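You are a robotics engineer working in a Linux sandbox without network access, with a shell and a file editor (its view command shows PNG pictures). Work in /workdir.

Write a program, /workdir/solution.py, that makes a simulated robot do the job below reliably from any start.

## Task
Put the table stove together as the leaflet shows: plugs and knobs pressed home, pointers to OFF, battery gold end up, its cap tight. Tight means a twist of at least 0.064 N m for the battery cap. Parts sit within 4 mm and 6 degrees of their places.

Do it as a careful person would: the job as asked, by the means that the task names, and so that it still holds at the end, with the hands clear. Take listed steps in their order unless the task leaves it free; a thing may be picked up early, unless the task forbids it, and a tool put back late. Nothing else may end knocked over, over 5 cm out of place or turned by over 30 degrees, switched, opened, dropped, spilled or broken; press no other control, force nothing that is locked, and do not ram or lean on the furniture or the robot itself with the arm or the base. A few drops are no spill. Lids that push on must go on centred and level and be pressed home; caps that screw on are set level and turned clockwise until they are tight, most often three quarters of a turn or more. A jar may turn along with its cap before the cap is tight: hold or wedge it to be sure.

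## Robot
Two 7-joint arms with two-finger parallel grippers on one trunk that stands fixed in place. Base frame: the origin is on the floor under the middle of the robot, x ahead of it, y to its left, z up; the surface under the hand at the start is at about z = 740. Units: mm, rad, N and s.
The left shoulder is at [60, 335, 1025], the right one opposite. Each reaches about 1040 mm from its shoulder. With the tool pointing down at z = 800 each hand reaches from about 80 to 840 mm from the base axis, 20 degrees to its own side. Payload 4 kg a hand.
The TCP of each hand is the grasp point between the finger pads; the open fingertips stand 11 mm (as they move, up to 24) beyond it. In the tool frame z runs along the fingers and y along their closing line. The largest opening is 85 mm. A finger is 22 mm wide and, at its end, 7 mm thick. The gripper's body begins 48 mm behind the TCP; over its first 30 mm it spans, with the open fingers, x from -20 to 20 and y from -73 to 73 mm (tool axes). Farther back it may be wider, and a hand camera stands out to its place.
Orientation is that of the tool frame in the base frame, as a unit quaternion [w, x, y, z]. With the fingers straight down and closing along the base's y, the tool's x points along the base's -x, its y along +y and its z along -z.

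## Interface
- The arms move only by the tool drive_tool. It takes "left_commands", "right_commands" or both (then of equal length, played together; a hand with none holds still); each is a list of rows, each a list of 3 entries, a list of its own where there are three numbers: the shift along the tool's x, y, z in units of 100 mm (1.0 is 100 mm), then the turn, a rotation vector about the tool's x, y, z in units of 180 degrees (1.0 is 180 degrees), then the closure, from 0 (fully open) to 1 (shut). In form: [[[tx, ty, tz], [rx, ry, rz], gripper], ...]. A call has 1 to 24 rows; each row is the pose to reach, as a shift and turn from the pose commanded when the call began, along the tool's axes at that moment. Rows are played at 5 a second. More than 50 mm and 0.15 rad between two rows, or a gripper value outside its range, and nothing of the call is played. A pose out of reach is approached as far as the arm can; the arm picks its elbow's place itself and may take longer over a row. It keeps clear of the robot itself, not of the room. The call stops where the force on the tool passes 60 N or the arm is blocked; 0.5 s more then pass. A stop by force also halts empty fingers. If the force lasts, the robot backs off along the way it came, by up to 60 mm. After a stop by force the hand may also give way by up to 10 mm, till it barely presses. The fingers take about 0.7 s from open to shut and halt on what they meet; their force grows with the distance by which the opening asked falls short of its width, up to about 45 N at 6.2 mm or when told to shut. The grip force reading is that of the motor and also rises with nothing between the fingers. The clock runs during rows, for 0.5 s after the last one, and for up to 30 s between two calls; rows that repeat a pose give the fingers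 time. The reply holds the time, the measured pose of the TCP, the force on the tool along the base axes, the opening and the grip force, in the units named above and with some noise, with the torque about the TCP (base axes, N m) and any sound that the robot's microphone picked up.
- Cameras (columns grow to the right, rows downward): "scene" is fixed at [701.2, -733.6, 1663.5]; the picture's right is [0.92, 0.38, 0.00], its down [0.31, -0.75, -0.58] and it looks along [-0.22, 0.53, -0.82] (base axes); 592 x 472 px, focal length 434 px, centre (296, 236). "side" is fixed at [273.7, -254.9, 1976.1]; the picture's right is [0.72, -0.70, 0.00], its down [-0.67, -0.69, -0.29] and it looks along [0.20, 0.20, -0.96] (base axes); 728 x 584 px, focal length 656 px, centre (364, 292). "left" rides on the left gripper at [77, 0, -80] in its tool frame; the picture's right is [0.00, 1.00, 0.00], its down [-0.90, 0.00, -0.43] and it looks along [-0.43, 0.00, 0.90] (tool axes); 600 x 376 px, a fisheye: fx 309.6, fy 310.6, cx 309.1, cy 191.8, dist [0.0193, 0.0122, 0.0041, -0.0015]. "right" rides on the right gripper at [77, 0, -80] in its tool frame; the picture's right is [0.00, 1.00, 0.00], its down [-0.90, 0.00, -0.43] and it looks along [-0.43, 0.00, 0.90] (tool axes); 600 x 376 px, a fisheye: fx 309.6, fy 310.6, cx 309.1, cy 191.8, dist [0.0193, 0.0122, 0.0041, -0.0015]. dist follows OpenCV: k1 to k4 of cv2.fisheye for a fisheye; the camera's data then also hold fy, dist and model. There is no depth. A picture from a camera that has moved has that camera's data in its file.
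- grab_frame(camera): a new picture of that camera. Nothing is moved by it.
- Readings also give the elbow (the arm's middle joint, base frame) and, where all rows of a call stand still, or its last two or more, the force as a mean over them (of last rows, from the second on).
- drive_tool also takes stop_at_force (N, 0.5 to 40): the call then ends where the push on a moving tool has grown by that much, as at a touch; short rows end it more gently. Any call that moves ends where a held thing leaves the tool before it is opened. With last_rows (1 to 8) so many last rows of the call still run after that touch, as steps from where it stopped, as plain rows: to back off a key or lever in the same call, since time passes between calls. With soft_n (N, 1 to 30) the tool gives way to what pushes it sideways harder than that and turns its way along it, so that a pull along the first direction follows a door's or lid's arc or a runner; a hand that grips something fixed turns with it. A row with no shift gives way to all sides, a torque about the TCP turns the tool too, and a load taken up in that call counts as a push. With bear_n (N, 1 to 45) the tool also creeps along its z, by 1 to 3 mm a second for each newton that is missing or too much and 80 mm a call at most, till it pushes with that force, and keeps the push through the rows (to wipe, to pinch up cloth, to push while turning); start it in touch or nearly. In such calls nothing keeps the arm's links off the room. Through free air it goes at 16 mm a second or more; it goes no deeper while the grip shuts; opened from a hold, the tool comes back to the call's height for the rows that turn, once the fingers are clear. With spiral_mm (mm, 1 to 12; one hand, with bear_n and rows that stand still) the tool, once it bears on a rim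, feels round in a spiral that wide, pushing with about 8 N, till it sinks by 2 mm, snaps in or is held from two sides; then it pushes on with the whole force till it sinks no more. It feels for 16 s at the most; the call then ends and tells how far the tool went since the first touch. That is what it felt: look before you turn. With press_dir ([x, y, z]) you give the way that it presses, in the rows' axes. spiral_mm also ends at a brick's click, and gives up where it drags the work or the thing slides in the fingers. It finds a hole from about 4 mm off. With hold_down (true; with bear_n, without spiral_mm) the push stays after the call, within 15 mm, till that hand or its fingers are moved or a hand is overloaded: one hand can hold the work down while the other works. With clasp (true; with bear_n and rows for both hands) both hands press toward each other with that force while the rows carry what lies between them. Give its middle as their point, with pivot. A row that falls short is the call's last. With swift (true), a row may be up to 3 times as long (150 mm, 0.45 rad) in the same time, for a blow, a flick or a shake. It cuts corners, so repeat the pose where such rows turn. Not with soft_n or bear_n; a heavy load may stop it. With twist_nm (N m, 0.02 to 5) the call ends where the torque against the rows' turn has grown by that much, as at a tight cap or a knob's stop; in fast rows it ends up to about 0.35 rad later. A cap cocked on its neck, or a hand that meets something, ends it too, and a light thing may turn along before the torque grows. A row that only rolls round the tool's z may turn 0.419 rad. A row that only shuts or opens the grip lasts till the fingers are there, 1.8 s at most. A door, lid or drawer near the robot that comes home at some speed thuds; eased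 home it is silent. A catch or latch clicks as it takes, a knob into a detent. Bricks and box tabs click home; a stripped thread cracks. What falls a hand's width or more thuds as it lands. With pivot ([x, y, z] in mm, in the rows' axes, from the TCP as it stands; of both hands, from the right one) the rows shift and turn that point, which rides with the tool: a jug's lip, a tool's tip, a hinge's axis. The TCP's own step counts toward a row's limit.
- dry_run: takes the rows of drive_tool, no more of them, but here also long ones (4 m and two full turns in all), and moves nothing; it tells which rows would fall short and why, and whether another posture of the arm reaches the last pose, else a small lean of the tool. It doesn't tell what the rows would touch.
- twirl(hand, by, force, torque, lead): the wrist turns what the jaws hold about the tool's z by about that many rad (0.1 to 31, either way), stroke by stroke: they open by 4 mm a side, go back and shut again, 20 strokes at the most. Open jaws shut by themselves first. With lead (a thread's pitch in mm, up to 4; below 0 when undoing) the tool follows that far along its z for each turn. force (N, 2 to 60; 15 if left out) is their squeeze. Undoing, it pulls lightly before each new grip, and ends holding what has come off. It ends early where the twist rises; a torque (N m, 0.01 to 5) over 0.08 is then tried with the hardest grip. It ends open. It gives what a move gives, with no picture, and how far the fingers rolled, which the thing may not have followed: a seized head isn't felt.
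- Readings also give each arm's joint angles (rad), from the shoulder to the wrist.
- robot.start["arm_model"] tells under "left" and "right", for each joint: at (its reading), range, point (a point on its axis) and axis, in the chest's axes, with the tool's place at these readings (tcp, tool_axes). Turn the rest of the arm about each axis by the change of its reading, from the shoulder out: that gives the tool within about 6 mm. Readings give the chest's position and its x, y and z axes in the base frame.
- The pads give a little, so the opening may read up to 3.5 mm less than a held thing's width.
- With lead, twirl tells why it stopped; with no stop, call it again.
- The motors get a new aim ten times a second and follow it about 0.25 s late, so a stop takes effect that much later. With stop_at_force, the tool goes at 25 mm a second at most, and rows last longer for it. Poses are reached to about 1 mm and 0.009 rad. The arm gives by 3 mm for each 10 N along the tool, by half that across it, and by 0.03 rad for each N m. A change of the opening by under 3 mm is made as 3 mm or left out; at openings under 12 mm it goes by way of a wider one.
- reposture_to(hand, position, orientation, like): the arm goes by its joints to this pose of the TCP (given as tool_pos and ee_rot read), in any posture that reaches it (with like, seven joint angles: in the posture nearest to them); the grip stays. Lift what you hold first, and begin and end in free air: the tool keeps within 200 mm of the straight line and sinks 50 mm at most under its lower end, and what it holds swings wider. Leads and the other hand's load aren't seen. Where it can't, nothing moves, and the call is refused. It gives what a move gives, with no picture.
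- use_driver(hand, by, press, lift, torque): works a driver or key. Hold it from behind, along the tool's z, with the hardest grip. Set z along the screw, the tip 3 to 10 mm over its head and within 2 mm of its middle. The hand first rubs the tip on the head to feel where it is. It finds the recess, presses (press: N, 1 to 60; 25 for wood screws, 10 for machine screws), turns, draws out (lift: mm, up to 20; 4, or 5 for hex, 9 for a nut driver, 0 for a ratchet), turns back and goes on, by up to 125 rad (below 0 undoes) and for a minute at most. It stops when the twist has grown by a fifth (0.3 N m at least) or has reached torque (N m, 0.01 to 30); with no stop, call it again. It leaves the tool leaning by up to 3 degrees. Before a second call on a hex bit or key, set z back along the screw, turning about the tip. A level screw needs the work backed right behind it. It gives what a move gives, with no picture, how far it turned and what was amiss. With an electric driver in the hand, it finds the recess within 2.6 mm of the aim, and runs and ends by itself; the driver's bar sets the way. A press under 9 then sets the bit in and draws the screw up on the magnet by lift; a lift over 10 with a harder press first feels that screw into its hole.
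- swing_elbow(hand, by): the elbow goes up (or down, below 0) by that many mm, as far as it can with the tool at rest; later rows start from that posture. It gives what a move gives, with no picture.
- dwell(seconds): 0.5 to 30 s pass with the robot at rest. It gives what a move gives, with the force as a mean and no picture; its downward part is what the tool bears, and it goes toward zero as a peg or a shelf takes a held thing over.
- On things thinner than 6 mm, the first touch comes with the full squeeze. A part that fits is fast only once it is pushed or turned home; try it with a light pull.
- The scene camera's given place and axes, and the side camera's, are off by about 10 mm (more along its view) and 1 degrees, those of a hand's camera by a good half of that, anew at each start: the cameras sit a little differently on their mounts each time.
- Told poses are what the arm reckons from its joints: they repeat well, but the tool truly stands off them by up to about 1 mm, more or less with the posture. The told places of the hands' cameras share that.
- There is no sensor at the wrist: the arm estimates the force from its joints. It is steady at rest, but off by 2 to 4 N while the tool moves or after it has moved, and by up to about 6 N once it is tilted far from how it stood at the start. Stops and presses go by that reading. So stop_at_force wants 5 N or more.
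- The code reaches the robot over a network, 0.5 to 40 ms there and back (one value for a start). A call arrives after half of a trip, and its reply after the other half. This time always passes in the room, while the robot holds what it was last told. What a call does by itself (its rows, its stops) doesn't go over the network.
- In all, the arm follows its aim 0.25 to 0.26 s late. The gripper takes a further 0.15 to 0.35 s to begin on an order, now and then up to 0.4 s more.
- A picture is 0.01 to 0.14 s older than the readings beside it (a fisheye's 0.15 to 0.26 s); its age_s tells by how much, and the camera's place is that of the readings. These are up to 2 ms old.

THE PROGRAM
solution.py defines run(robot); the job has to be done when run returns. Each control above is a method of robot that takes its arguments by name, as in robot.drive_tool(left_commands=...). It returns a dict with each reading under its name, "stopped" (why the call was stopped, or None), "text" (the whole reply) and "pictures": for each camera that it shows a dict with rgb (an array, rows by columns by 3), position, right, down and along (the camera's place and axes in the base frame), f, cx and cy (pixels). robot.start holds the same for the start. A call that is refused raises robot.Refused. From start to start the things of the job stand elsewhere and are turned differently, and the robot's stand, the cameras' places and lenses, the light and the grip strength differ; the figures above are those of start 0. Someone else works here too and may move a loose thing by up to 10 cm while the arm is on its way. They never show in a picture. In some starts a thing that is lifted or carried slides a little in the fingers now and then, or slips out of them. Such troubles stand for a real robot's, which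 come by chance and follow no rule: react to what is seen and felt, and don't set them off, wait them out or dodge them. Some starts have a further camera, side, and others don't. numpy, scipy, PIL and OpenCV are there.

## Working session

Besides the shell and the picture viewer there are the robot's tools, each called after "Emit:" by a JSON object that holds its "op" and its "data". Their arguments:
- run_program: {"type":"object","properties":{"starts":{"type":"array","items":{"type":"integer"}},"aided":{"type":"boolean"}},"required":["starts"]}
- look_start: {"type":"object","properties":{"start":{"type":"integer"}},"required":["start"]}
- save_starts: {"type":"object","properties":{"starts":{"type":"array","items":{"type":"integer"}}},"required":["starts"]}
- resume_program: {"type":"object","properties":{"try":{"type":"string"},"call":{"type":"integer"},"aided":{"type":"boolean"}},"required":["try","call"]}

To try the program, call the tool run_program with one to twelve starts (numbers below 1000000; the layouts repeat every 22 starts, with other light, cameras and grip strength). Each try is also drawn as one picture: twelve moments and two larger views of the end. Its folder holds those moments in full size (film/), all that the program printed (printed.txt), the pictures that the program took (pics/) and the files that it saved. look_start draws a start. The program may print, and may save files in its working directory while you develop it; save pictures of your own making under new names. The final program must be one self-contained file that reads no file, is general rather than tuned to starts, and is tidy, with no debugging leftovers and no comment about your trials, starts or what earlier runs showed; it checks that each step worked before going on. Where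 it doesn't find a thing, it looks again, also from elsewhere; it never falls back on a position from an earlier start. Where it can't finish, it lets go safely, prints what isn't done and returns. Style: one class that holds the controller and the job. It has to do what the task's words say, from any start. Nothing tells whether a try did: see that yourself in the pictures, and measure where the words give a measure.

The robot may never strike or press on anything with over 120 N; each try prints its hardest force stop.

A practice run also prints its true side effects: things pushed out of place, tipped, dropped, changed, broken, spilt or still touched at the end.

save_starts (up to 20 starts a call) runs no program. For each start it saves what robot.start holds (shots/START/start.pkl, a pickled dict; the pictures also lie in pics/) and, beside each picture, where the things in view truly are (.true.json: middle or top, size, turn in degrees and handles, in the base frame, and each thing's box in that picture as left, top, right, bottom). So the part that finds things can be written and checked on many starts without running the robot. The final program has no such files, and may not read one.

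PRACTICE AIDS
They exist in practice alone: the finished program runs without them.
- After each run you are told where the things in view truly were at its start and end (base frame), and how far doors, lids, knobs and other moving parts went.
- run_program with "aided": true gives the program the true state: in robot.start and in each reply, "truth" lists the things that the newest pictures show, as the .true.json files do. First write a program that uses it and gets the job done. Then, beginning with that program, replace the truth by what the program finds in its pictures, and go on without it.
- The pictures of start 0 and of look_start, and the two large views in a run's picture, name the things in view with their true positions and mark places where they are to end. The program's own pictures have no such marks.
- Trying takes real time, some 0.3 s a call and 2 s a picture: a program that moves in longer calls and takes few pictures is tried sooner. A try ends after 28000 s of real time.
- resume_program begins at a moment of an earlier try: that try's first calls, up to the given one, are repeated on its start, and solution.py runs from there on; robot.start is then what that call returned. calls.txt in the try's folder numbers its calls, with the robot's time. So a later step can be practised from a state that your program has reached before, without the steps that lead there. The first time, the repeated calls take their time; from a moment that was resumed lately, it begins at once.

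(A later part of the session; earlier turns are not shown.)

```bash
cd /workdir; cat src/a_*.py src/b_*.py src/c_*.py src/d_*.py
```

```text
"""Puts the table stove together as its leaflet shows.

The hand cameras survey the table and are calibrated on the fingers and the stove. Each part is found by
fitting its outline, looked at again before it is taken and above its seat, set down by feel, and checked.
Lengths are in mm, angles in rad, forces in N.
"""
from contextlib import suppress
from itertools import product
from types import SimpleNamespace as Record

import cv2
import numpy as np
from scipy.spatial.transform import Rotation

TABLE = 740.0
TOP = TABLE + 62.0                      # the stove's top
UP = np.array([0.0, 0.0, 1.0])
SIDE = {"left": 1, "right": -1}
CAMERA = np.array([77.0, 0.0, -80.0])  # in the tool's frame
SHOULDER = {hand: np.array([60.0, 330.0 * side, 1025.0]) for hand, side in SIDE.items()}

# Log RGB to lightness, warmth and redness; a tone weighs these to tell a thing from what lies round it.
TONES = np.array([[1 / 3, 1, 1], [1 / 3, 0, -1], [1 / 3, -1, 0]], np.float32)
DARK, BLACK, LIGHT, WARM = (-1.0, 0.0, 0.0), (-1.0, -1.2, 0.0), (1.0, 0.0, 0.0), (0.0, 1.0, 0.0)
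GREY, PALE, GOLD, ANY = (0.0, -3.0, 0.0), (0.8, -2.0, 0.0), (0.5, 1.0, 0.0), (0.0, 0.0, 0.0)
WHITE, RED = (1.5, -1.0, 0.0), (0.0, -0.4, 1.0)


# ---------------------------------------------------------------- geometry

def wrap(angle, period=2 * np.pi):
    return (angle + period / 2) % period - period / 2


def heading(vector):
    return np.arctan2(vector[1], vector[0])


def unit(vector):
    return vector / (np.linalg.norm(vector, axis=-1, keepdims=True) + 1e-9)


def level(angle):
    """The level unit vector(s) of that heading."""
    return np.stack([np.cos(angle), np.sin(angle), np.zeros_like(angle)], -1)


def about_z(angle):
    c, s = np.cos(angle), np.sin(angle)
    return np.array([[c, -s, 0], [s, c, 0], [0, 0, 1]])


def placed(points, pose):
    """Points of a thing's own frame, when it stands at pose (x, y, z of its foot, yaw)."""
    return np.asarray(points, float) @ about_z(pose[3]).T + pose[:3]


def tool_axes(turn):
    """Tool axes for (heading of the camera's side, lean toward that side, lean across it)."""
    down = about_z(turn[0]) * [1, -1, -1]
    return down @ Rotation.from_rotvec([turn[2], turn[1], 0]).as_matrix()


def turn_of(axes):
    """The heading and leans that give these tool axes."""
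    _, _, z, w = Rotation.from_matrix(axes * [1, -1, -1]).as_quat()
    bearing = wrap(2 * np.arctan2(z, w))
    roll, pitch, _ = Rotation.from_matrix(tool_axes((bearing, 0, 0)).T @ axes).as_rotvec()
    return np.array([bearing, pitch, roll])


def fingertip(opening):
    """How far the fingertips stand beyond the TCP."""
    return np.sqrt(56.0 ** 2 - (opening / 2 - 6.5) ** 2) - 31.8


def solve(residuals, x, scale):
    """One Gauss-Newton step that gives little weight to residuals beyond scale."""
    r = residuals(x)
    jac = np.stack([(residuals(x + 1e-3 * e) - r) / 1e-3 for e in np.eye(len(x))], 1)
    step = np.zeros(len(x))
    for _ in range(8):
        weighted = jac.T / (1 + ((r + jac @ step) / scale) ** 2)
        step = -np.linalg.solve(weighted @ jac + 1e-2 * np.eye(len(x)), weighted @ r)
    return x + step


# ---------------------------------------------------------------- cameras

def camera_axes(picture):
    return np.array([picture["right"], picture["down"], picture["along"]], float)


def make_view(picture, hand, tcp, tool, opening, lever):
    """A hand camera's picture with its geometry and the part of it that the fingers leave free.
    lever: from the TCP to the camera, in the camera's axes."""
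    axes = camera_axes(picture)
    view = Record(hand=hand, tcp=tcp, tool=tool, opening=opening,
                  colour=cv2.GaussianBlur(picture["rgb"].astype(np.float32), (0, 0), 0.7) + 16,
                  focal=np.array([picture["f"], picture["fy"]]), centre=np.array([picture["cx"], picture["cy"]]),
                  dist=np.r_[np.array(picture["dist"])[::-1], 1.0], told_place=tcp + lever @ axes, told_axes=axes)
    return mask_fingers(mounted(view, np.zeros(6)), margin=12)


def mounted(view, mount, offset=0.0):
    """The view with its camera shifted (mm) and turned (0.01 rad) on its mount."""
    axes = Rotation.from_rotvec(mount[3:] / 100).as_matrix() @ view.told_axes
    return Record(**{**vars(view), "axes": axes, "place": view.told_place + mount[:3] @ view.told_axes + offset})


def project(view, points):
    local = (points - view.place) @ view.axes.T
    radius = np.hypot(local[..., 0], local[..., 1]) + 1e-9
    angle = np.minimum(np.arctan2(radius, local[..., 2]), 1.5)
    return view.centre + view.focal * local[..., :2] * (angle * np.polyval(view.dist, angle ** 2) / radius)[..., None]


def sample(image, pixels):
    """Values of an image at a 2-D array of pixels; 0 outside it."""
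    return cv2.remap(image, pixels.astype(np.float32), None, cv2.INTER_LINEAR)


def masked(view, solids):
    """The view without the pixels that these convex solids (arrays of corners) cover."""
    free = view.free.copy()
    for corners in solids:
        cv2.fillConvexPoly(free, cv2.convexHull(project(view, corners).astype(np.int32)), 0)
    return Record(**{**vars(view), "free": free})


def box_points(xs, ys, zs):
    return np.stack(np.meshgrid(xs, ys, zs), -1).reshape(-1, 3).astype(float)


def mask_fingers(view, margin=1.0):
    view.free = np.zeros(view.colour.shape[:2], np.float32)
    view.free[3:-3, 3:-3] = 1
    inner, tip = view.opening / 2 - margin, fingertip(view.opening) + margin
    finger = box_points([-11 - margin, 11 + margin], [inner, inner + 8 + 2 * margin], [tip - 45, tip])
    links = box_points([-16 - margin, 16 + margin], [inner, inner + 45], [-70, tip - 36])
    return masked(view, [solid * [1, side, 1] @ view.tool.T + view.tcp
                         for solid in (finger, links) for side in (1, -1)])


# ---------------------------------------------------------------- outlines
# An outline is an array of rows: point, tangent and tone. Seen from above, its inside is on the tangent's left.

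def edges(points, tangents, tone):
    return np.hstack(np.broadcast_arrays(points, tangents, np.array([tone])))


def line(start, end, tone, count=6):
    start, span = np.array(start, float), np.subtract(end, start)
    return edges(start + (np.arange(count)[:, None] + 0.5) / count * span, unit(span), tone)


def rectangle(x0, x1, y0, y1, z, tone, pitch=5.0):
    corners = np.array([[x0, y0, z], [x1, y0, z], [x1, y1, z], [x0, y1, z]])
    return np.vstack([line(a, b, tone, int(np.ceil(np.linalg.norm(b - a) / pitch)))
                      for a, b in zip(corners, np.roll(corners, -1, 0))])


def circle(radius, z, tone):
    """A level circle; with a negative radius it is a hole, and the tone lies round it."""
    angles = np.linspace(0, 2 * np.pi, int(20 + abs(radius) / 2), endpoint=False)
    return edges(abs(radius) * level(angles) + z * UP, np.sign(radius) * level(angles + np.pi / 2), tone)


def facing(rim, eye):
    """For each point of a circle, whether an upright wall there faces the eye."""
    return ((eye - rim[:, :3]) * np.cross(rim[:, 3:6], UP)).sum(1) > 0


def flanks(radius, z0, z1, tone, eye):
    """The two straight sides of an upright cylinder's silhouette."""
    away = np.hypot(eye[0], eye[1])
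    count = int((z1 - z0) * away / np.linalg.norm(eye) / 2) if away > radius else 0
    half = np.arccos(radius / max(away, radius))
    a, b = radius * level(heading(eye) + half), radius * level(heading(eye) - half)
    return np.vstack([line(a + z0 * UP, a + z1 * UP, tone, count), line(b + z1 * UP, b + z0 * UP, tone, count)])


def drum(radius, z0, z1, tone, eye):
    """The silhouette of an upright cylinder."""
    foot, top = circle(radius, z0, tone), circle(radius, z1, tone)
    return np.vstack([foot[facing(foot, eye)], top[~facing(top, eye)], flanks(radius, z0, z1, tone, eye)])


def moved(outline, pose):
    return np.hstack([placed(outline[:, :3], pose), outline[:, 3:6] @ about_z(pose[3]).T, outline[:, 6:]])


def seen_from(view, pose):
    """The camera's place in the frame of a thing at that pose."""
    return (view.place - pose[:3]) @ about_z(pose[3])


def match(view, outline, reach):
    """Looks across each outline point, reach pixels each way, for an edge of its tone."""
    pixels = project(view, outline[:, :3])
    along = project(view, outline[:, :3] + 0.1 * outline[:, 3:6]) - pixels
    inward = unit(along[:, ::-1] * [1, -1])
    steps = np.arange(-reach - 1.5, reach + 1.6, 0.5)
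    across = pixels[:, None] + inward[:, None] * steps[:, None]
    colour = sample(view.colour, across) + 1
    change = (colour[:, 4:] - colour[:, :-4]) / colour.mean(1, keepdims=True) @ TONES
    tone = outline[:, None, 6:]
    rise = np.where(tone.any(2), (change * tone).sum(2), np.linalg.norm(change * [1.5, 2.0, 0.0], axis=2))
    middle, steps = rise[:, 1:-1], steps[3:-3]
    peaks = np.clip(middle, 0, None) * (middle >= rise[:, :-2]) * (middle >= rise[:, 2:])
    rows, best = np.arange(len(pixels)), np.argmax(peaks * np.exp(-0.5 * (steps / reach) ** 2), 1)
    before, at, after = rise[rows, best], rise[rows, best + 1], rise[rows, best + 2]
    offset = steps[best] + 0.25 * np.clip((before - after) / (before - 2 * at + after - 1e-6), -1, 1)
    visible = sample(view.free, across).min(1) > 0.99
    return Record(pixels=pixels + inward * offset[:, None], inward=inward, offset=offset, visible=visible,
                  weight=visible * np.clip((peaks[rows, best] - 0.04) / 0.12, 0, 1))


def misfit(view, points, found):
    return found.weight * ((project(view, points) - found.pixels) * found.inward).sum(1)


# ---------------------------------------------------------------- the stove and its parts

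def bore(radius, z0, z1, tone, eye):
    """What is seen of the edge of a shallow hole right through a thing of that tone."""
    foot, top = circle(-radius, z0, tone), circle(-radius, z1, tone)
    return np.vstack([foot[facing(foot, eye)], top[~facing(top, eye)]])


def head_outline(radius):
    hole = circle(11.3, 23, DARK)
    return lambda eye: [drum(radius, 11.5, 23, WARM, eye), hole[facing(hole, eye)][::2]]


def rest_outline(eye):
    prong = np.vstack([line([40, -3, 60], [76, -3, 60], DARK), line([76, 3, 60], [40, 3, 60], DARK)])
    prongs = np.vstack([moved(prong, [0, 0, 0, np.pi / 4 + k * np.pi / 2]) for k in range(4)])
    prongs[:, 2] = np.where(facing(prongs, eye), 54, 64)
    return [drum(84, 0, 7, DARK, eye), bore(77, 0, 7, DARK, eye), prongs]


def ring_outline(eye):
    top = circle(21, 7, ANY)
    return [top[~facing(top, eye)], circle(-11.5, 7, ANY)]


def knob_outline(eye):
    return [drum(18, 0, 12, BLACK, eye), rectangle(1, 15, -1.7, 1.7, 28, LIGHT, pitch=1.7)]


def block_outline(eye):
    return [rectangle(-20, 20, -60, 60, 20, ANY, pitch=7), moved(circle(8.2, 20, DARK), [0, -40, 0, 0])]


def kind(radius, height, outline, hole=0.0, look=None, period=None, width=None, tips=None):
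    """look: class, band of radii and height by which it shows from above. period: of its yaw, if that matters.
    width: between the jaws. tips: height of the fingertips over its foot when it is held."""
    return Record(radius=radius, height=height, outline=outline, hole=hole, look=look, period=period,
                  width=width or 2 * radius, tips=tips)


KINDS = {
    "jet": kind(8.5, 15, lambda eye: [drum(8.5, 0, 15, WARM, eye)]),
    "hole": kind(4.9, 0, lambda eye: [circle(4.9, 0, DARK)]),
    "collar": kind(10.6, 6, lambda eye: [drum(10.6, 0, 5.5, DARK, eye)]),
    "stem": kind(3, 15, lambda eye: [drum(2.8, 7, 14.5, GOLD, eye)]),
    "tube": kind(10.6, 36, lambda eye: [drum(10.6, 0, 36, DARK, eye)]),
    "block": kind(63, 20, block_outline, look=("red", 0, 20, 20), period=2 * np.pi),
    "throat": kind(19, 28, lambda eye: [circle(18.8, 28, ANY), circle(-15.6, 28, PALE)],
                   look=("grey", 14, 19, 28), tips=10),
    "spark plug": kind(4, 50, lambda eye: [drum(4, 0, 44, ANY, eye)], tips=31),
    "drip tray": kind(75, 13, lambda eye: [circle(75, 13, GREY), circle(71, 13, ANY), circle(-50, 1, GREY)], hole=50,
                      look=("grey", 50, 75, 8), width=4.4, tips=5.5),
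    "big head": kind(35, 23, head_outline(35), look=("warm", 11, 35, 21), tips=10),
    "small head": kind(27, 23, head_outline(27), look=("warm", 11, 27, 21), tips=10),
    "big cap": kind(34, 13, lambda eye: [drum(34, 6.3, 13, BLACK, eye)], look=("dark", 0, 34, 11), tips=7.5),
    "small cap": kind(26, 13, lambda eye: [drum(26, 6.3, 13, BLACK, eye)], look=("dark", 0, 26, 11), tips=7.5),
    "simmer cap": kind(14, 18, lambda eye: [drum(14, 10, 18, WARM, eye)], look=("warm", 0, 14, 16), tips=11),
    "pan rest": kind(84, 64, rest_outline, hole=77, look=("dark", 77, 84, 4), period=np.pi / 2, width=6, tips=49),
    "chrome ring": kind(23, 7, ring_outline, look=("grey", 12, 22, 7), tips=-0.5),
    "knob": kind(18, 28, knob_outline, look=("dark", 0, 18, 10), period=2 * np.pi, width=12, tips=14.5),
    "battery": kind(7, 50, lambda eye: [drum(7, 0, 49, WARM, eye)], look=("warm", 0, 7, 25), tips=38),
    "battery cap": kind(15, 16, lambda eye: [drum(15, 0, 16, BLACK, eye)], look=("dark", 0, 15, 10), tips=4),
}

# Places on the stove's top, in its frame: x away from the robot, y to the left.
STOVE_HALF = np.array([130.0, 230.0])
FITTINGS = [("jet", 30, 120), ("jet", 30, -120), ("hole", 72, 120), ("hole", 72, -120),
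            ("collar", -98, 45), ("collar", -98, -45), ("stem", -98, 45), ("stem", -98, -45), ("tube", -95, -180)]
BLOCK_HALF = np.array([20.0, 60.0])
PLUGS_IN_BLOCK = [(0, 40, 5), (0, 0, 5)]
THREAD = 5.7                            # how far the battery cap goes down as it is screwed on


def step(name, x, y, seat, entry, onto):
    """seat: height of the part's foot over the stove's top when it is home. entry: where it first meets its seat."""
    return Record(name=name, place=np.array([x, y, seat], float), entry=TOP + entry, onto=onto)


LEAFLET = [
    step("throat", 30, 120, 0, 15, "jet"), step("throat", 30, -120, 0, 15, "jet"),
    step("spark plug", 72, -120, -18, 0, "hole"), step("spark plug", 72, 120, -18, 0, "hole"),
    step("drip tray", 30, 120, 0, 4, "throat"), step("drip tray", 30, -120, 0, 4, "throat"),
    step("big head", 30, 120, 17, 28, "throat"), step("small head", 30, -120, 17, 28, "throat"),
    step("big cap", 30, 120, 34, 40, "big head"), step("small cap", 30, -120, 34, 40, "small head"),
    step("simmer cap", 30, 120, 37, 47, "big cap"),
    step("pan rest", 30, 120, 0, 13, "big cap"), step("pan rest", 30, -120, 0, 13, "small cap"),
    step("chrome ring", -98, -45, 0, 5.5, "collar"), step("chrome ring", -98, 45, 0, 5.5, "collar"),
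    step("knob", -98, 45, 7, 15, "stem"), step("knob", -98, -45, 7, 15, "stem"),
    step("battery", -95, -180, -18, 36, "tube"),
    step("battery cap", -95, -180, 30, 36, "tube"),
]


def hull(name):
    """Corners of a solid that encloses a thing."""
    return np.vstack([circle(KINDS[name].radius + 2, z, ANY)[:, :3] for z in (0, KINDS[name].height)])


def stove_outline(eye):
    rim = rectangle(-STOVE_HALF[0], STOVE_HALF[0], -STOVE_HALF[1], STOVE_HALF[1], 0, GREY, pitch=15)
    return [rim] + [moved(piece, [x, y, 0, 0]) for name, x, y in FITTINGS
                    for piece in KINDS[name].outline(eye - [x, y, 0])]


def finger_outline(view):
    tip, halves = fingertip(view.opening), []
    for side in (1, -1):
        y = side * view.opening / 2
        half = np.vstack([line([9, y, tip], [-9, y, tip], DARK, 8), line([-11, y, tip - 2], [-11, y, tip - 30], DARK, 10)])
        halves.append(edges(half[:, :3] @ view.tool.T + view.tcp, side * half[:, 3:6] @ view.tool.T, DARK))
    return np.vstack(halves)


# ---------------------------------------------------------------- finding things

CELL = 2.0
GRID = np.stack(np.meshgrid(np.arange(140, 1040, CELL), np.arange(-760, 760, CELL), [0.0], indexing="ij"), -1)[:, :, 0]


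def thing_at(name, pose, mounted=False, slot=None, score=1.0):
    """slot: for a plug, its place in the block."""
    return Record(name=name, pose=pose, mounted=mounted, slot=slot, score=score)


def outline_in(view, shape, pose):
    return np.vstack(shape(seen_from(view, pose)))


def unsigned(shape):
    """The same outline for any background."""
    return lambda eye: [piece * np.repeat([1, 1, 0], 3) for piece in shape(eye)]


def agreement(view, shape, pose):
    """The share of an outline that the picture bears out; what is hidden beyond half of it counts against it."""
    found = match(view, moved(outline_in(view, shape, pose), pose), 2)
    hits = (found.weight * np.exp(-0.5 * (found.offset / 0.9) ** 2)).sum()
    return hits / max(found.visible.sum(), 0.5 * len(found.visible))


def fit(view, shape, pose, free=(0, 1), reaches=(6, 3, 2)):
    """Moves the free entries of a pose until the outline lies on the picture's edges."""
    pose, units = np.array(pose, float), np.diag([1, 1, 1, 0.02])[list(free)]
    for reach in reaches:
        outline = outline_in(view, shape, pose)
        found = match(view, moved(outline, pose), reach)
        pose = pose + solve(lambda x: np.r_[misfit(view, placed(outline[:, :3], pose + x @ units), found), 0.2 * x],
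                            np.zeros(len(free)), reach / 3) @ units
    return pose, agreement(view, shape, pose)


def locate(view, shape, pose, with_yaw=False, reaches=(9, 5, 3, 2)):
    """Fits an outline that may be some mm from where it is expected, by its tones and by any edge."""
    both, results = (shape, unsigned(shape)), []
    for by in both:
        fitted, _ = fit(view, by, pose, (0, 1, 3) if with_yaw else (0, 1), reaches)
        results.append((fitted, [agreement(view, judge, fitted) for judge in both]))
    fitted, scores = max(results, key=lambda result: sum(result[1]))
    return fitted, max(scores)


def near_stove(stove, margin):
    return (np.abs(((GRID - stove[:3]) @ about_z(stove[3]))[..., :2]) < STOVE_HALF + margin).all(-1)


def overhead(view, z, stride=1):
    """The view's tones on the grid at height z, and how far each cell can be trusted."""
    points = (GRID[::stride, ::stride] + z * UP).astype(np.float32)
    pixels, rays = project(view, points), points - view.place
    steepness = rays[..., 2] ** 2 / (rays ** 2).sum(-1)
    return np.log(sample(view.colour, pixels) + 1) @ TONES, (sample(view.free, pixels) > 0.99) * steepness ** 8


def mosaic(views, z, table_tones):
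    """Maps of how dark, warm, red and grey the plane at height z looks beside the table."""
    total, weights = 0.0, 1e-6
    for view in views:
        tones, weight = overhead(view, z)
        total, weights = total + (tones - table_tones[view.hand]) * weight[..., None], weights + weight
    light, warm, red = np.moveaxis(total / weights[..., None], -1, 0)
    maps = {"dark": (-light - 1.5 * warm - 0.6) / 0.6, "warm": (warm - 0.2) / 0.3,
            "red": (red - 0.06) / 0.1, "grey": -warm / 0.15}
    return {name: np.clip(values, 0, 1).astype(np.float32) for name, values in maps.items()}


def table_tone(views):
    """The commonest tone beside the middle of the work place."""
    layers = [overhead(view, TABLE, 5) for view in views]
    x, y = GRID[::5, ::5, 0], GRID[::5, ::5, 1]
    table = (np.abs(x - 570) < 270) & (np.abs(np.abs(y) - 450) < 130)
    return np.median(np.vstack([tones[table & (weight > 0.01)] for tones, weight in layers]), 0)


def peaks(score, count, apart):
    score, cells = score.astype(np.float32), []
    for _ in range(count):
        _, best, _, (column, row) = cv2.minMaxLoc(score)
        if best > 0.08:
            cells.append(GRID[row, column, :2])
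        cv2.circle(score, (column, row), int(apart / CELL), 0, -1)
    return cells


def find_rectangle(shade, half, z, yaws):
    """The pose at which a rectangle stands out best in a map, and how well (up to 1)."""
    span = np.arange(-half.sum(), half.sum() + 1, CELL)
    patch = np.stack(np.meshgrid(span, span, indexing="ij"), -1)
    results = []
    for yaw in yaws:
        beyond = (np.abs(patch @ about_z(yaw)[:2, :2]) - half).max(-1)
        inside, outside = (beyond < 0) & (beyond > -14), (beyond > 0) & (beyond < 14)
        score = cv2.filter2D(shade, -1, inside / inside.sum() - outside / outside.sum())
        _, best, _, (column, row) = cv2.minMaxLoc(score)
        results.append((np.r_[GRID[row, column, :2], z, yaw], best))
    return max(results, key=lambda result: result[1])


def calibrate(views, stove):
    """Fits both camera mounts and the stove's pose to the bare stove and the fingers in all views."""
    def camera(x, i):
        return mounted(views[i], x[:6] if views[i].hand == "left" else x[6:12], x[15 + 3 * i:][:3])

    def pose(x):
        return np.array([x[12], x[13], TOP, x[14] / 100])

    def residuals(x):
        rows = [x[:12] * np.repeat([0.1, 0.5, 0.1, 0.5], 3), 1.5 * x[15:]]
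        for i, (outline, on_stove, fingers, on_fingers) in enumerate(sightings):
            view = camera(x, i)
            rows += [misfit(view, placed(outline[:, :3], pose(x)), on_stove),
                     misfit(view, fingers[:, :3] + x[15 + 3 * i:][:3], on_fingers) * (finger_reach > 0)]
        return np.concatenate(rows)

    x = np.r_[np.zeros(12), stove[:2], 100 * stove[3], np.zeros(3 * len(views))]
    for reach, finger_reach in (16, 0), (10, 0), (6, 0), (3, 0), (3, 8), (3, 4), (2, 2), (2, 2):
        sightings = []
        for i in range(len(views)):
            view = camera(x, i)
            outline, fingers = outline_in(view, stove_outline, pose(x)), finger_outline(view)
            on_stove = match(view, moved(outline, pose(x)), reach)
            view.free = np.ones_like(view.free)
            sightings.append((outline, on_stove, fingers, match(view, fingers, max(finger_reach, 1))))
        x = solve(residuals, x, max(reach, finger_reach) / 3)
    return {"left": x[:6], "right": x[6:12]}, pose(x)


def clearest(views, name, pose, count, share=0.6):
    """The views that show a thing at that pose best."""
    rim = placed(circle(KINDS[name].radius + 4, KINDS[name].height / 2, ANY)[:, :3], pose)
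    merits = []
    for view in views:
        ray = view.place - pose[:3]
        merits.append(sample(view.free, project(view, rim)[None]).mean() ** 3 * ray[2] ** 2 / np.linalg.norm(ray) ** 3)
    return [views[i] for i in np.argsort(merits)[::-1][:count] if merits[i] >= share * max(merits)]


def examine(views, name, pose):
    """Fits a thing of unknown yaw near a pose; gives its pose and how well the views agree with it."""
    shape, period, results = KINDS[name].outline, KINDS[name].period, []
    for view in clearest(views, name, pose, 3):
        if period and not results:
            tries = [fit(view, shape, pose + [0, 0, 0, k * period / 18], (0, 1, 3)) for k in range(18)]
            results.append(max(tries, key=lambda result: result[1]))
        else:
            results.append(fit(view, shape, results[0][0] if period else pose, (0, 1, 3) if period else (0, 1)))
    poses, scores = map(np.array, zip(*results))
    return np.average(poses, 0, scores ** 4 + 1e-9), scores.mean()


def candidates(views, name, maps, allowed):
    """Places on the table that look like the thing, each examined by its outline."""
    colour, inner, outer, _ = KINDS[name].look
    if name == "block":
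        poses = [find_rectangle(maps[colour] * allowed, BLOCK_HALF, TABLE, np.arange(0, np.pi, 0.1))[0]]
    else:
        span = np.arange(-(outer // CELL + 5), outer // CELL + 6) * CELL
        radius = np.hypot(*np.meshgrid(span, span))
        band = (radius >= inner) & (radius <= outer)
        beside = ((radius > outer + 2) & (radius < outer + 8)) | ((radius < inner - 2) & (radius > inner - 8))
        score = cv2.filter2D(maps[colour], -1, band / band.sum() - beside / beside.sum())
        poses = [np.r_[xy, TABLE, 0.0] for xy in peaks(score * allowed, 9, outer + 5)]
    found = [examine(views, name, pose) for pose in poses]
    return [thing_at(name, pose, score=score) for pose, score in found]


def overlap(a, b):
    """Whether two things on the table would stand in each other."""
    small, large = sorted((a, b), key=lambda thing: KINDS[thing.name].radius)
    offset, radius = (small.pose - large.pose)[:3] @ about_z(large.pose[3]), KINDS[small.name].radius
    if large.name == "block":
        return np.linalg.norm(np.maximum(np.abs(offset[:2]) - BLOCK_HALF, 0)) < radius - 3
    radius = BLOCK_HALF[0] if small.name == "block" else radius
    return KINDS[large.name].hole - radius + 3 < np.hypot(*offset[:2]) < KINDS[large.name].radius + radius - 5


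def find_things(views, table_tones, names, known, allowed):
    """Looks on the table for one thing for each name given, apart from the things already known."""
    maps, options, wanted, found = {}, [], list(names), []
    for name in dict.fromkeys(names):
        z = 9 * round(KINDS[name].look[3] / 9)
        if z not in maps:
            maps[z] = mosaic(views, TABLE + z, table_tones)
        options += candidates(views, name, maps[z], allowed)
    for option in sorted(options, key=lambda thing: -thing.score - 0.002 * KINDS[thing.name].radius):
        if option.score > 0.5 and option.name in wanted and not any(overlap(option, other) for other in known + found):
            wanted.remove(option.name)
            found.append(option)
    return found


def table_top(grey):
    """The cells of the table, which is warmer in tone than the floor round it."""
    bare = grey < 0.5
    rows = bare[:, np.abs(GRID[0, :, 1]) < 550].mean(1) > 0.3
    columns = bare[np.abs(GRID[:, 0, 0] - 620) < 280].mean(0) > 0.4
    return cv2.dilate(np.outer(rows, columns).astype(np.uint8), np.ones((9, 9))) > 0


def leaflet_heights(grey, stove):
    """The leaflet leans behind the stove: a ramp that rises from the near edge of its pale sheet."""
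    offset = GRID - stove[:3]
    behind = (offset[..., 0] > STOVE_HALF[0] + 70) & (np.abs(offset[..., 1]) < 480)
    pale = ((cv2.blur(grey, (3, 3)) > 0.5) & behind).astype(np.uint8)
    sheet = cv2.morphologyEx(pale, cv2.MORPH_CLOSE, np.ones((1, 15)))
    sheet = cv2.morphologyEx(sheet, cv2.MORPH_OPEN, np.ones((3, 90)))
    return TABLE + np.minimum(2.0 * CELL * np.maximum.accumulate(sheet, 0).cumsum(0), 300)
```

```bash
cd /workdir; cat src/e_*.py src/f_*.py
```

```text
# ---------------------------------------------------------------- choosing grips

ALL_ROUND = np.arange(24) * np.pi / 12


def cells(points):
    index = np.rint((points[..., :2] - GRID[0, 0, :2]) / CELL).astype(int)
    return np.clip(index[..., 0], 0, GRID.shape[0] - 1), np.clip(index[..., 1], 0, GRID.shape[1] - 1)


def slab(x, y, z, pitch=CELL):
    """Points that fill a box, given by its three ranges."""
    return box_points(*[np.linspace(low, high, int(np.ceil((high - low) / pitch)) + 1) for low, high in (x, y, z)])


def top_points(name):
    """Points that cover a thing as it is seen from above."""
    shape = KINDS[name]
    if name == "block":
        return slab((-20, 20), (-60, 60), (20, 20), 1.4)
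    points = slab((-shape.radius, shape.radius), (-shape.radius, shape.radius), (shape.height, shape.height), 1.4)
    radius = np.hypot(points[:, 0], points[:, 1])
    solid = radius >= shape.hole
    if name == "pan rest":
        prongs = (np.abs(np.abs(points[:, 0]) - np.abs(points[:, 1])) < 4.5) & (radius > 38)
        points[~prongs, 2] = 7
        solid |= prongs
    return points[solid & (radius <= shape.radius)]


def height_map(ground, stove, things):
    """The height of whatever stands within 2 mm of each cell of the grid."""
    heights = np.where(near_stove(stove, 0), TOP, ground).astype(np.float32)
    inlet = placed(slab((25, 85), (-258, -230), (-20, -20), 1.4), stove)
    for points in [inlet] + [placed(top_points(thing.name), thing.pose) for thing in things]:
        np.maximum.at(heights, cells(points), points[:, 2])
    return cv2.dilate(heights, np.ones((3, 3)))


def hand_points(opening):
    """Points on the underside of the fingers, their links, the body, the camera and the forearm."""
    inner, tip = opening / 2, fingertip(opening)
    half = np.vstack([slab((-11, 11), (inner, inner + 7), (tip, tip), 3),
                      slab((-11, 11), (inner, inner + 14), (tip - 36, tip - 6), 5),
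                      slab((-20, 20), (inner, inner + 24), (tip - 36, tip - 36), 5),
                      slab((-20, 20), (0, 66 + opening / 11), (-48, -48), 5),
                      slab((-40, 40), (0, 45), (-70, -70), 6), slab((40, 108), (0, 28), (-64, -64), 6)])
    forearm = [circle(55, z, ANY)[:, :3] for z in range(-110, -320, -40)]
    return np.vstack([half, half * [1, -1, 1], *forearm])


def wrist_from_shoulder(hand, tcp, turn):
    return tcp - 309.5 * tool_axes(turn)[:, 2] - SHOULDER[hand]


def strain(hand, tcp, turn):
    """A cost for nearing the limits of the arm's reach, its wrist or the other arm; infinite beyond them."""
    wrist = wrist_from_shoulder(hand, tcp, turn)
    twist = abs(wrap(turn[0] - heading(wrist)))
    near, far = np.linalg.norm(wrist), np.linalg.norm(wrist + max(TOP + 100 - tcp[2], 0) * UP)
    across = -SIDE[hand] * (wrist + SHOULDER[hand])[1]
    if twist > 2.6 or near < 262 or far > 722 or across > 320 or wrist[0] < min(140 + 0.5 * across, 280):
        return np.inf
    return 0.05 * twist + max(twist - 2.1, 0) + max(320 - near, far - 670, 0) / 60 + max(across - 100, 0) / 250


def crowding(layers, points, tcp, turn):
    """A cost for how near the hand comes to things, by height maps with ever wider margins."""
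    points = points @ tool_axes(turn).T + tcp
    index, cost = cells(points), 0.0
    floor = TOP if points[:, 2].min() > TOP - 2 else TABLE
    for heights, weight in zip(layers, (20.0, 1.5, 0.5)):
        under = heights[index]
        depth = np.where(under > floor, under + 2 - points[:, 2], 0).max()
        cost += weight * (depth > 0) * (1 + depth / 50)
    return cost


def shortfall(heights, points, tcp, turn):
    """How far the hand would have to rise to be clear."""
    points = points @ tool_axes(turn).T + tcp
    return (heights[cells(points)] - points[:, 2]).max()


def with_margins(heights):
    return [heights] + [cv2.dilate(heights, cv2.getStructuringElement(cv2.MORPH_ELLIPSE, (n, n))) for n in (5, 11)]


def grips(name):
    """Ways to hold a part: the lean, and the TCP's place from its foot in axes that head with the camera."""
    shape = KINDS[name]
    holds = {"drip tray": [((0, -71), 0.35), ((0, 71), -0.35)], "pan rest": [((-50, 0), 0.0)]}.get(name, [((0, 0), 0.0)])
    for pitch in (0, 0.1, -0.1, 0.2, -0.2, 0.3, -0.3, 0.4, -0.4, 0.5, 0.6, 0.7):
        for xy, roll in holds:
            along = tool_axes((0, pitch, roll))[:, 2]
            tips = max(shape.tips, 11 * abs(np.sin(pitch)) - 0.5)
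            middle = min(max(shape.height - tips, 0) / 2, 8)
            ahead = np.tan(pitch) * middle + (np.clip((tips - shape.tips) / np.tan(pitch), -7, 7) if pitch else 0)
            offset = np.r_[xy, tips] + [ahead, 0, 0] - along * fingertip(shape.width)
            yield Record(lean=(pitch, roll), width=shape.width, offset=offset, cost=abs(pitch) * (4 + 6 * abs(pitch)))


def stance(grip, foot, bearing):
    """The TCP and turn for a part with its foot at that place."""
    return foot[:3] + about_z(bearing) @ grip.offset, np.array([bearing, *grip.lean])


def bearings(name, yaw):
    """Headings that the camera's side can have on a part, in groups that hold it alike."""
    if name == "knob":
        return [[yaw], [yaw + np.pi]]
    if name == "pan rest":
        return [yaw + np.pi / 4 + np.arange(4) * np.pi / 2]
    return [ALL_ROUND]


def jaws(name):
    """The openings with which a part is approached and let go."""
    width = KINDS[name].width
    return {"drip tray": (14, 13), "pan rest": (24, 18)}.get(name, (min(width + 14, 85), width + 9))


def best_stance(hand, grip, foot, headings, layers, points, failed=()):
    """The least cost at which a hand holds a part with its foot at that place, and the heading for it."""
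    options = []
    for bearing in headings:
        tcp, turn = stance(grip, foot, bearing)
        cost = strain(hand, tcp, turn) + sum(abs(wrap(bearing - other)) < 0.5 for other in failed)
        options.append((cost + crowding(layers, points, tcp, turn) if cost < np.inf else cost, bearing))
    return min(options)


def plan_grip(part, seat, heights, busy_hand, failed):
    """The hand, grip and headings that take a part and set it on its seat with the most room to spare."""
    layers, best = with_margins(heights), Record(cost=np.inf)
    taking, leaving = [hand_points(opening) for opening in jaws(part.name)]
    for grip in grips(part.name):
        for hand in SIDE:
            cost, own = grip.cost + 0.3 * (hand != busy_hand), [other for other in failed if other.hand == hand]
            for here, there in zip(bearings(part.name, part.pose[3]), bearings(part.name, seat[3])):
                if cost >= best.cost:
                    continue
                take_cost, take = best_stance(hand, grip, part.pose, here, layers, taking, [g.take for g in own])
                leave_cost, leave = best_stance(hand, grip, seat, there, layers, leaving, [g.leave for g in own])
                if cost + take_cost + leave_cost < best.cost:
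                    best = Record(hand=hand, lean=grip.lean, offset=grip.offset, take=take, leave=leave,
                                  cost=cost + take_cost + leave_cost, width=grip.width)
    return best


# ---------------------------------------------------------------- parts that have fallen
# A fallen part is a set of cylinders (radius, z0, z1) on one axis; a negative radius is a hole.
# Guesses of how it lies are rows of six: the middle of its first cylinder, and its axis.

def body(tone, cylinders, marks=(), mark_tone=ANY):
    """marks: further cylinders or end rims that tell its ends apart; without any it is taken to be right side up."""
    return Record(tone=tone, cylinders=cylinders, marks=list(marks), mark_tone=mark_tone,
                  middle=np.mean(cylinders[0][1:]))


BODIES = {
    "throat": body(GREY, [(19, 0, 28)], [(19, 28, 28), (15.6, 28, 28), (9.8, 16, 16), (19, 0, 0), (9.8, 0, 0)]),
    "spark plug": body(WHITE, [(4, 0, 44)], [(0.9, 45, 50)]),
    "drip tray": body(GREY, [(75, 13, 13), (-50, 0, 1)]),
    "big head": body(WARM, [(35, 11.5, 23)], [(14.5, 0, 0), (11, 23, 23)]),
    "small head": body(WARM, [(27, 11.5, 23)], [(14.5, 0, 0), (11, 23, 23)]),
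    "big cap": body(BLACK, [(34, 6.3, 13)], [(10, 0, 0)]),
    "small cap": body(BLACK, [(26, 6.3, 13)], [(10, 0, 0)]),
    "simmer cap": body(WARM, [(14, 10, 18)], [(6, 0, 0), (6, 0, 6)]),
    "pan rest": body(DARK, [(84, 0, 7), (-77, 0, 7)]),
    "chrome ring": body(GREY, [(23, 0, 7), (-11.5, 0, 7)]),
    "knob": body(BLACK, [(18, 0, 12)], [(3.2, 0, 0), (7, 22, 28), (17, 22, 28)]),
    "battery": body(WARM, [(7, 0, 49)], [(7, 0, 36)], RED),
    "battery cap": body(BLACK, [(15, 0, 16)], [(12, 0, 0)]),
}


def silhouette(view, feet, axes, radius, z0, z1):
    """For a cylinder on each of many axes: points round its silhouette, and steps of a pixel out of it."""
    rays = feet + axes * (z0 + z1) / 2 - view.place
    across = unit(np.cross(axes, rays))
    along = unit(np.cross(rays, across))
    frontal = (axes * unit(rays)).sum(-1, keepdims=True)
    heights = np.linspace(z0, z1, int((z1 - z0) / 5) + 2)[1:-1]
    angles = np.r_[np.arange(0.5, 16) * np.pi / 8, np.repeat([0, np.pi], len(heights))][:, None]
    z = np.r_[np.repeat([z1, z0], 8), heights, heights][:, None]
    spokes = np.cos(angles) * across + np.sin(angles) * np.sign(frontal) * np.cross(axes, across)
    outward = unit(np.cos(angles) * (np.abs(frontal) + 0.01) * across + np.sin(angles) * along)
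    return feet + z * axes + radius * spokes, outward * np.linalg.norm(rays, axis=-1, keepdims=True) / view.focal[0]


def edge_rise(view, guesses, middle, cylinder, tone, gap):
    """How clearly (up to 1) the picture changes across each guess's silhouette of a cylinder, and not along it,
    within gap pixels to either side; and which of these points are in sight."""
    axes = guesses[:, None, 3:]
    points, outward = silhouette(view, guesses[:, None, :3] - middle * axes, axes, *cylinder)
    pixels = project(view, points)
    out = gap * unit(project(view, points + outward) - pixels)
    across, along = [np.log((sample(view.colour, pixels - to) + 1) / (sample(view.colour, pixels + to) + 1)) @ TONES
                     for to in (out, out[..., ::-1] * [1, -1])]
    sizes = np.linalg.norm(np.array([across, along]) * np.float32([1.5, 2, 2]), axis=-1)
    rise = np.tanh(np.maximum(sizes[0] - sizes[1], 0) / 0.2)
    if any(tone):
        rise = rise * (0.4 + 0.6 * np.tanh(3 * (across @ tone) / (sizes[0] + 0.1)))
    return rise, sample(view.free, pixels) > np.where(points[..., 2] > TOP - 2, 0.49, 0.99)


def contrast(views, shape, guesses, gap):
    """How well the views bear out each guess's silhouette."""
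    rises, seen = map(np.hstack, zip(*[edge_rise(view, guesses, shape.middle, cylinder, shape.tone, gap)
                                       for view in views for cylinder in shape.cylinders]))
    return (rises * seen).sum(1) / np.maximum(seen.sum(1), 0.6 * seen.shape[1])


def mark_evidence(view, shape, guesses, gap):
    """How far the marks speak for each guess; a rim counts, for or against, only where its end faces the camera."""
    toward, evidence = (unit(view.place - guesses[:, :3]) * guesses[:, 3:]).sum(1), 0.0
    for radius, z0, z1 in shape.marks:
        rise, seen = edge_rise(view, guesses, shape.middle, (radius, z0, z1), shape.mark_tone, gap + 0.3)
        shown = np.clip(np.sign(z0 - shape.middle) * toward / 0.3, 0, 1) if z0 == z1 else 1
        evidence = evidence + shown * ((rise - 0.3) * seen).mean(1)
    return 0.4 * evidence


def body_points(shape, guesses):
    """Points on a part's cylinders and axis, for each guess."""
    axes = guesses[:, None, 3:]
    across = unit(np.cross(axes, UP + [1e-3, 0, 0]))
    spokes = np.cos(ALL_ROUND[::2, None]) * across + np.sin(ALL_ROUND[::2, None]) * np.cross(axes, across)
    rims = [radius * spokes + (z - shape.middle) * axes for radius, *ends in shape.cylinders + shape.marks for z in set(ends)]
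    radius, z0, z1 = shape.cylinders[0]
    keel = np.linspace(z0 - shape.middle, z1 - shape.middle, 9)[:, None] * axes + radius * np.cross(axes, across)
    return guesses[:, None, :3] + np.hstack(rims + [keel])


def sunk(heights, points):
    """How deep each set of points lies in a height map; below 0 it is in the air."""
    return (heights[cells(points)] - points[..., 2]).max(-1)


def implausibility(bounds, shape, guesses):
    """A cost for guesses that lie inside known things or rest on nothing."""
    points = body_points(shape, guesses)
    return np.clip(np.maximum(sunk(bounds[0], points), -sunk(bounds[1], points)) - 2, 0, 10) / 40


def guess_pose(views, name, bounds, place, close):
    """The guess round a place that agrees best with the views, and how well.
    bounds: the least and the most that the height of known things may be."""
    shape, dice, (spread, count) = BODIES[name], np.random.default_rng(0), (25, 24000) if close else (52, 8000)
    axes = unit(dice.normal(size=(count, 3)) * dice.choice([[0, 0, 1], [1, 1, 0], [1, 1, 0], [1, 1, 1]], count))
    guesses = np.c_[place[:2] + dice.uniform(-spread, spread, (count, 2)), np.zeros(count), axes]
    if not shape.marks:
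        guesses[:, 3:] = unit(axes + 1.2 * UP)
    guesses[:, 2] = sunk(bounds[0], body_points(shape, guesses))
    size = np.repeat([1, max(KINDS[name].radius, KINDS[name].height / 2)], 3)
    for shift in np.geomspace(4, 0.5, 8):
        scores = contrast(views, shape, guesses, 0.7 + 0.6 * shift) - implausibility(bounds, shape, guesses)
        if close:
            scores += np.mean([mark_evidence(view, shape, guesses, 0.7 + 0.6 * shift) for view in views], 0)
        best = guesses[np.argsort(-scores)[:int(8 * shift)]]
        guesses = np.vstack([best, dice.choice(best, count // 20) + shift * dice.normal(size=(count // 20, 6)) / size / 2])
        guesses[:, 3:] = unit(guesses[:, 3:])
    return best[0], scores.max()


def likely_places(views, name, bounds, table, near):
    """Places where a fallen part may be, the likeliest first; near is where it was last, if that is known."""
    found = []
    for tile in GRID[25::50, 25::50][table[25::50, 25::50]]:
        guess, score = guess_pose(clearest(views, name, np.r_[tile[:2], TABLE, 0], 3, 0.15), name, bounds, tile, False)
        doubt = 0 if near is None else min(np.hypot(*(guess[:2] - near[:2])) / 1500, 0.25)
        if score > 0.35:
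            found.append((doubt - score, guess[:3]))
    places = []
    for _, place in sorted(found, key=lambda entry: entry[0]):
        if all(np.hypot(*(place - other)[:2]) > 25 for other in places):
            places.append(place)
    return places[:6]


def best_shift(view, shape, guess):
    """Each view is a little off by itself: the shift of a guess that suits it best, and the merit there."""
    shifts = np.c_[box_points(*[np.linspace(-2.4, 2.4, 17)] * 2, [0]), np.zeros((17 * 17, 3))]
    merits = contrast([view], shape, guess + shifts, 1) + mark_evidence(view, shape, guess + shifts, 1)
    return np.r_[shifts[np.argmax(merits), :2], merits.max()]


def make_out(views, name, bounds, place):
    """How a fallen part lies near that place: its foot and axes, and how well the views agree.
    The free fit and its reverse compete with the same part resting flat on an end or on its side."""
    shape, results = BODIES[name], []
    guess, _ = guess_pose(views, name, bounds, place, True)
    for axis, resting in (guess[3:], False), (UP, True), (unit(guess[3:] * [1, 1, 0] + 1e-6), True):
        for way in (1, -1) if shape.marks else [np.copysign(1, axis[2])]:
            option = np.r_[guess[:3], way * axis][None]
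            depth = sunk(bounds[0], body_points(shape, option))
            option[:, 2] += depth * (abs(depth) < (7 if resting else 3))
            *shift, merit = np.mean([best_shift(view, shape, option) for view in views], 0)
            option[:, :2] += shift
            results.append((merit + 0.05 * resting - implausibility(bounds, shape, option)[0], option[0]))
    score, guess = max(results, key=lambda result: result[0])
    foot = guess[:3] - shape.middle * guess[3:]
    axes = Rotation.from_euler("ZY", [heading(guess[3:]), np.arccos(guess[5])]).as_matrix()
    if KINDS[name].period and guess[5] > 0.5:
        own_views = [Record(**{**vars(view), "place": (view.place - foot) @ axes, "axes": view.axes @ axes})
                     for view in views]
        axes = axes @ about_z(examine(own_views, name, np.zeros(4))[0][3])
    return Record(name=name, foot=foot, axes=axes, score=score)


def round_grip(name, height, pitch):
    """A grip across a part's first cylinder, at that height on it."""
    width = 2 * BODIES[name].cylinders[0][0]
    return Record(lean=(pitch, 0), width=width,
                  offset=height * UP + (10 - fingertip(width)) * tool_axes((0, pitch, 0))[:, 2])


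def rescue_grips(name):
    """Grips on a fallen part, each with the grip as it is when the part is set down, and whether it is handed over.
    A grip that neither stands it up nor suits a handover still brings it to where there is more room."""
    if KINDS[name].hole:
        yield from ((grip, grip, False) for grip in grips(name))
        return
    length = KINDS[name].height
    for height in (11, 17, 27, 37) if length > 40 else [BODIES[name].middle]:
        for pitch in wrap(ALL_ROUND):
            grip, stands = round_grip(name, height, pitch), -0.6 < pitch < 0.8
            handed = height < 20 and abs(pitch) > 1.5 and not -2.5 < pitch < -2
            grip.cost = abs(pitch) if stands else 3 if handed else 8
            yield grip, grip if stands else round_grip(name, 36, wrap(pitch - 0.1, np.pi / 2) + 0.1), handed
    if name in ("throat", "battery"):                   # from end to end
        along = tool_axes((0, 0, np.pi / 2))[:, 2]
        grip = Record(lean=(0, np.pi / 2), width=length, offset=length / 2 * UP + (7 - fingertip(length)) * along, cost=9)
        yield grip, Record(lean=(0, 0), width=length, offset=40 * UP), False


def plan_rescue(part, heights, missed):
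    """The hand and pose that take a fallen part with the most room, and the way out from there.
    The hand is raised where that clears it of what the part lies on. missed: plans that came to nothing."""
    layers, best = with_margins(heights), Record(cost=np.inf)
    for (grip, down, handed), play in product(rescue_grips(part.name), (12, 6)):
        points = hand_points(grip.width + play)
        for bearing in bearings(part.name, 0)[0] if KINDS[part.name].hole else ALL_ROUND:
            tcp, turn = stance(grip, np.zeros(3), bearing)
            tcp, axes = part.foot + part.axes @ tcp, part.axes @ tool_axes(turn)
            if axes[2, 2] > -0.66:
                continue
            closing, turn = part.axes @ level(bearing + np.pi / 2) if KINDS[part.name].hole else axes[:, 1], turn_of(axes)
            away = unit(UP - closing[2] * closing)
            lacks = np.maximum([shortfall(layer, points, tcp, turn) for layer in layers], 0)
            lift = lacks[0] if lacks[0] < 9 + 4 * abs(axes[2, 0]) else None
            cost = grip.cost + 3 * np.hypot(*turn[1:]) + lacks @ [0.3, 0.04, 0.02] + 10 * (lift is None) - play / 4
            tcp += away * (max(TABLE - (points @ axes[2]).min() - tcp[2], 0) if lift is None else lift)
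            cost += 4 * sum(np.allclose(tcp, plan.tcp, atol=6) and np.allclose(turn, plan.turn, atol=0.4) for plan in missed)
            for hand in SIDE:
                if cost + strain(hand, tcp, turn) < best.cost:
                    best = Record(cost=cost + strain(hand, tcp, turn), hand=hand, tcp=tcp, turn=turn, away=away,
                                  grip=grip, down=down, handed=handed, opening=grip.width + play)
    return best


def meeting(giver, pitch):
    """The turns at which two hands meet with crossed jaws, the second along the axis of the part that the
    first holds at that pitch."""
    ahead, inward = level(0.0), level(-SIDE[giver] * np.pi / 2)
    both, camera = (-UP, ahead) if pitch > -2.3 else (ahead, UP)
    c, s = np.cos(pitch / 2), abs(np.sin(pitch / 2))
    hands = (np.sign(pitch) * (c * inward - s * both), c * both + s * inward), (camera, c * both - s * inward)
    return [turn_of(np.c_[x, np.cross(z, x), z]) for x, z in hands]


def free_spot(hand, name, heights, table):
    """The place on the table with the most room for a part, in easy reach of a hand."""
    room = CELL * cv2.distanceTransform((table & (heights == TABLE)).astype(np.uint8), cv2.DIST_L2, 5)
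    reach = np.linalg.norm((GRID - SHOULDER[hand])[..., :2], axis=-1)
    handy = (np.abs(reach - 490) < 160) & (GRID[..., 0] > 300) & (SIDE[hand] * GRID[..., 1] > -100)
    merit = (np.minimum(room, KINDS[name].radius + 70) - 0.02 * np.abs(reach - 490)) * handy
    return np.r_[peaks(merit, 1, 0)[0], TABLE]
```

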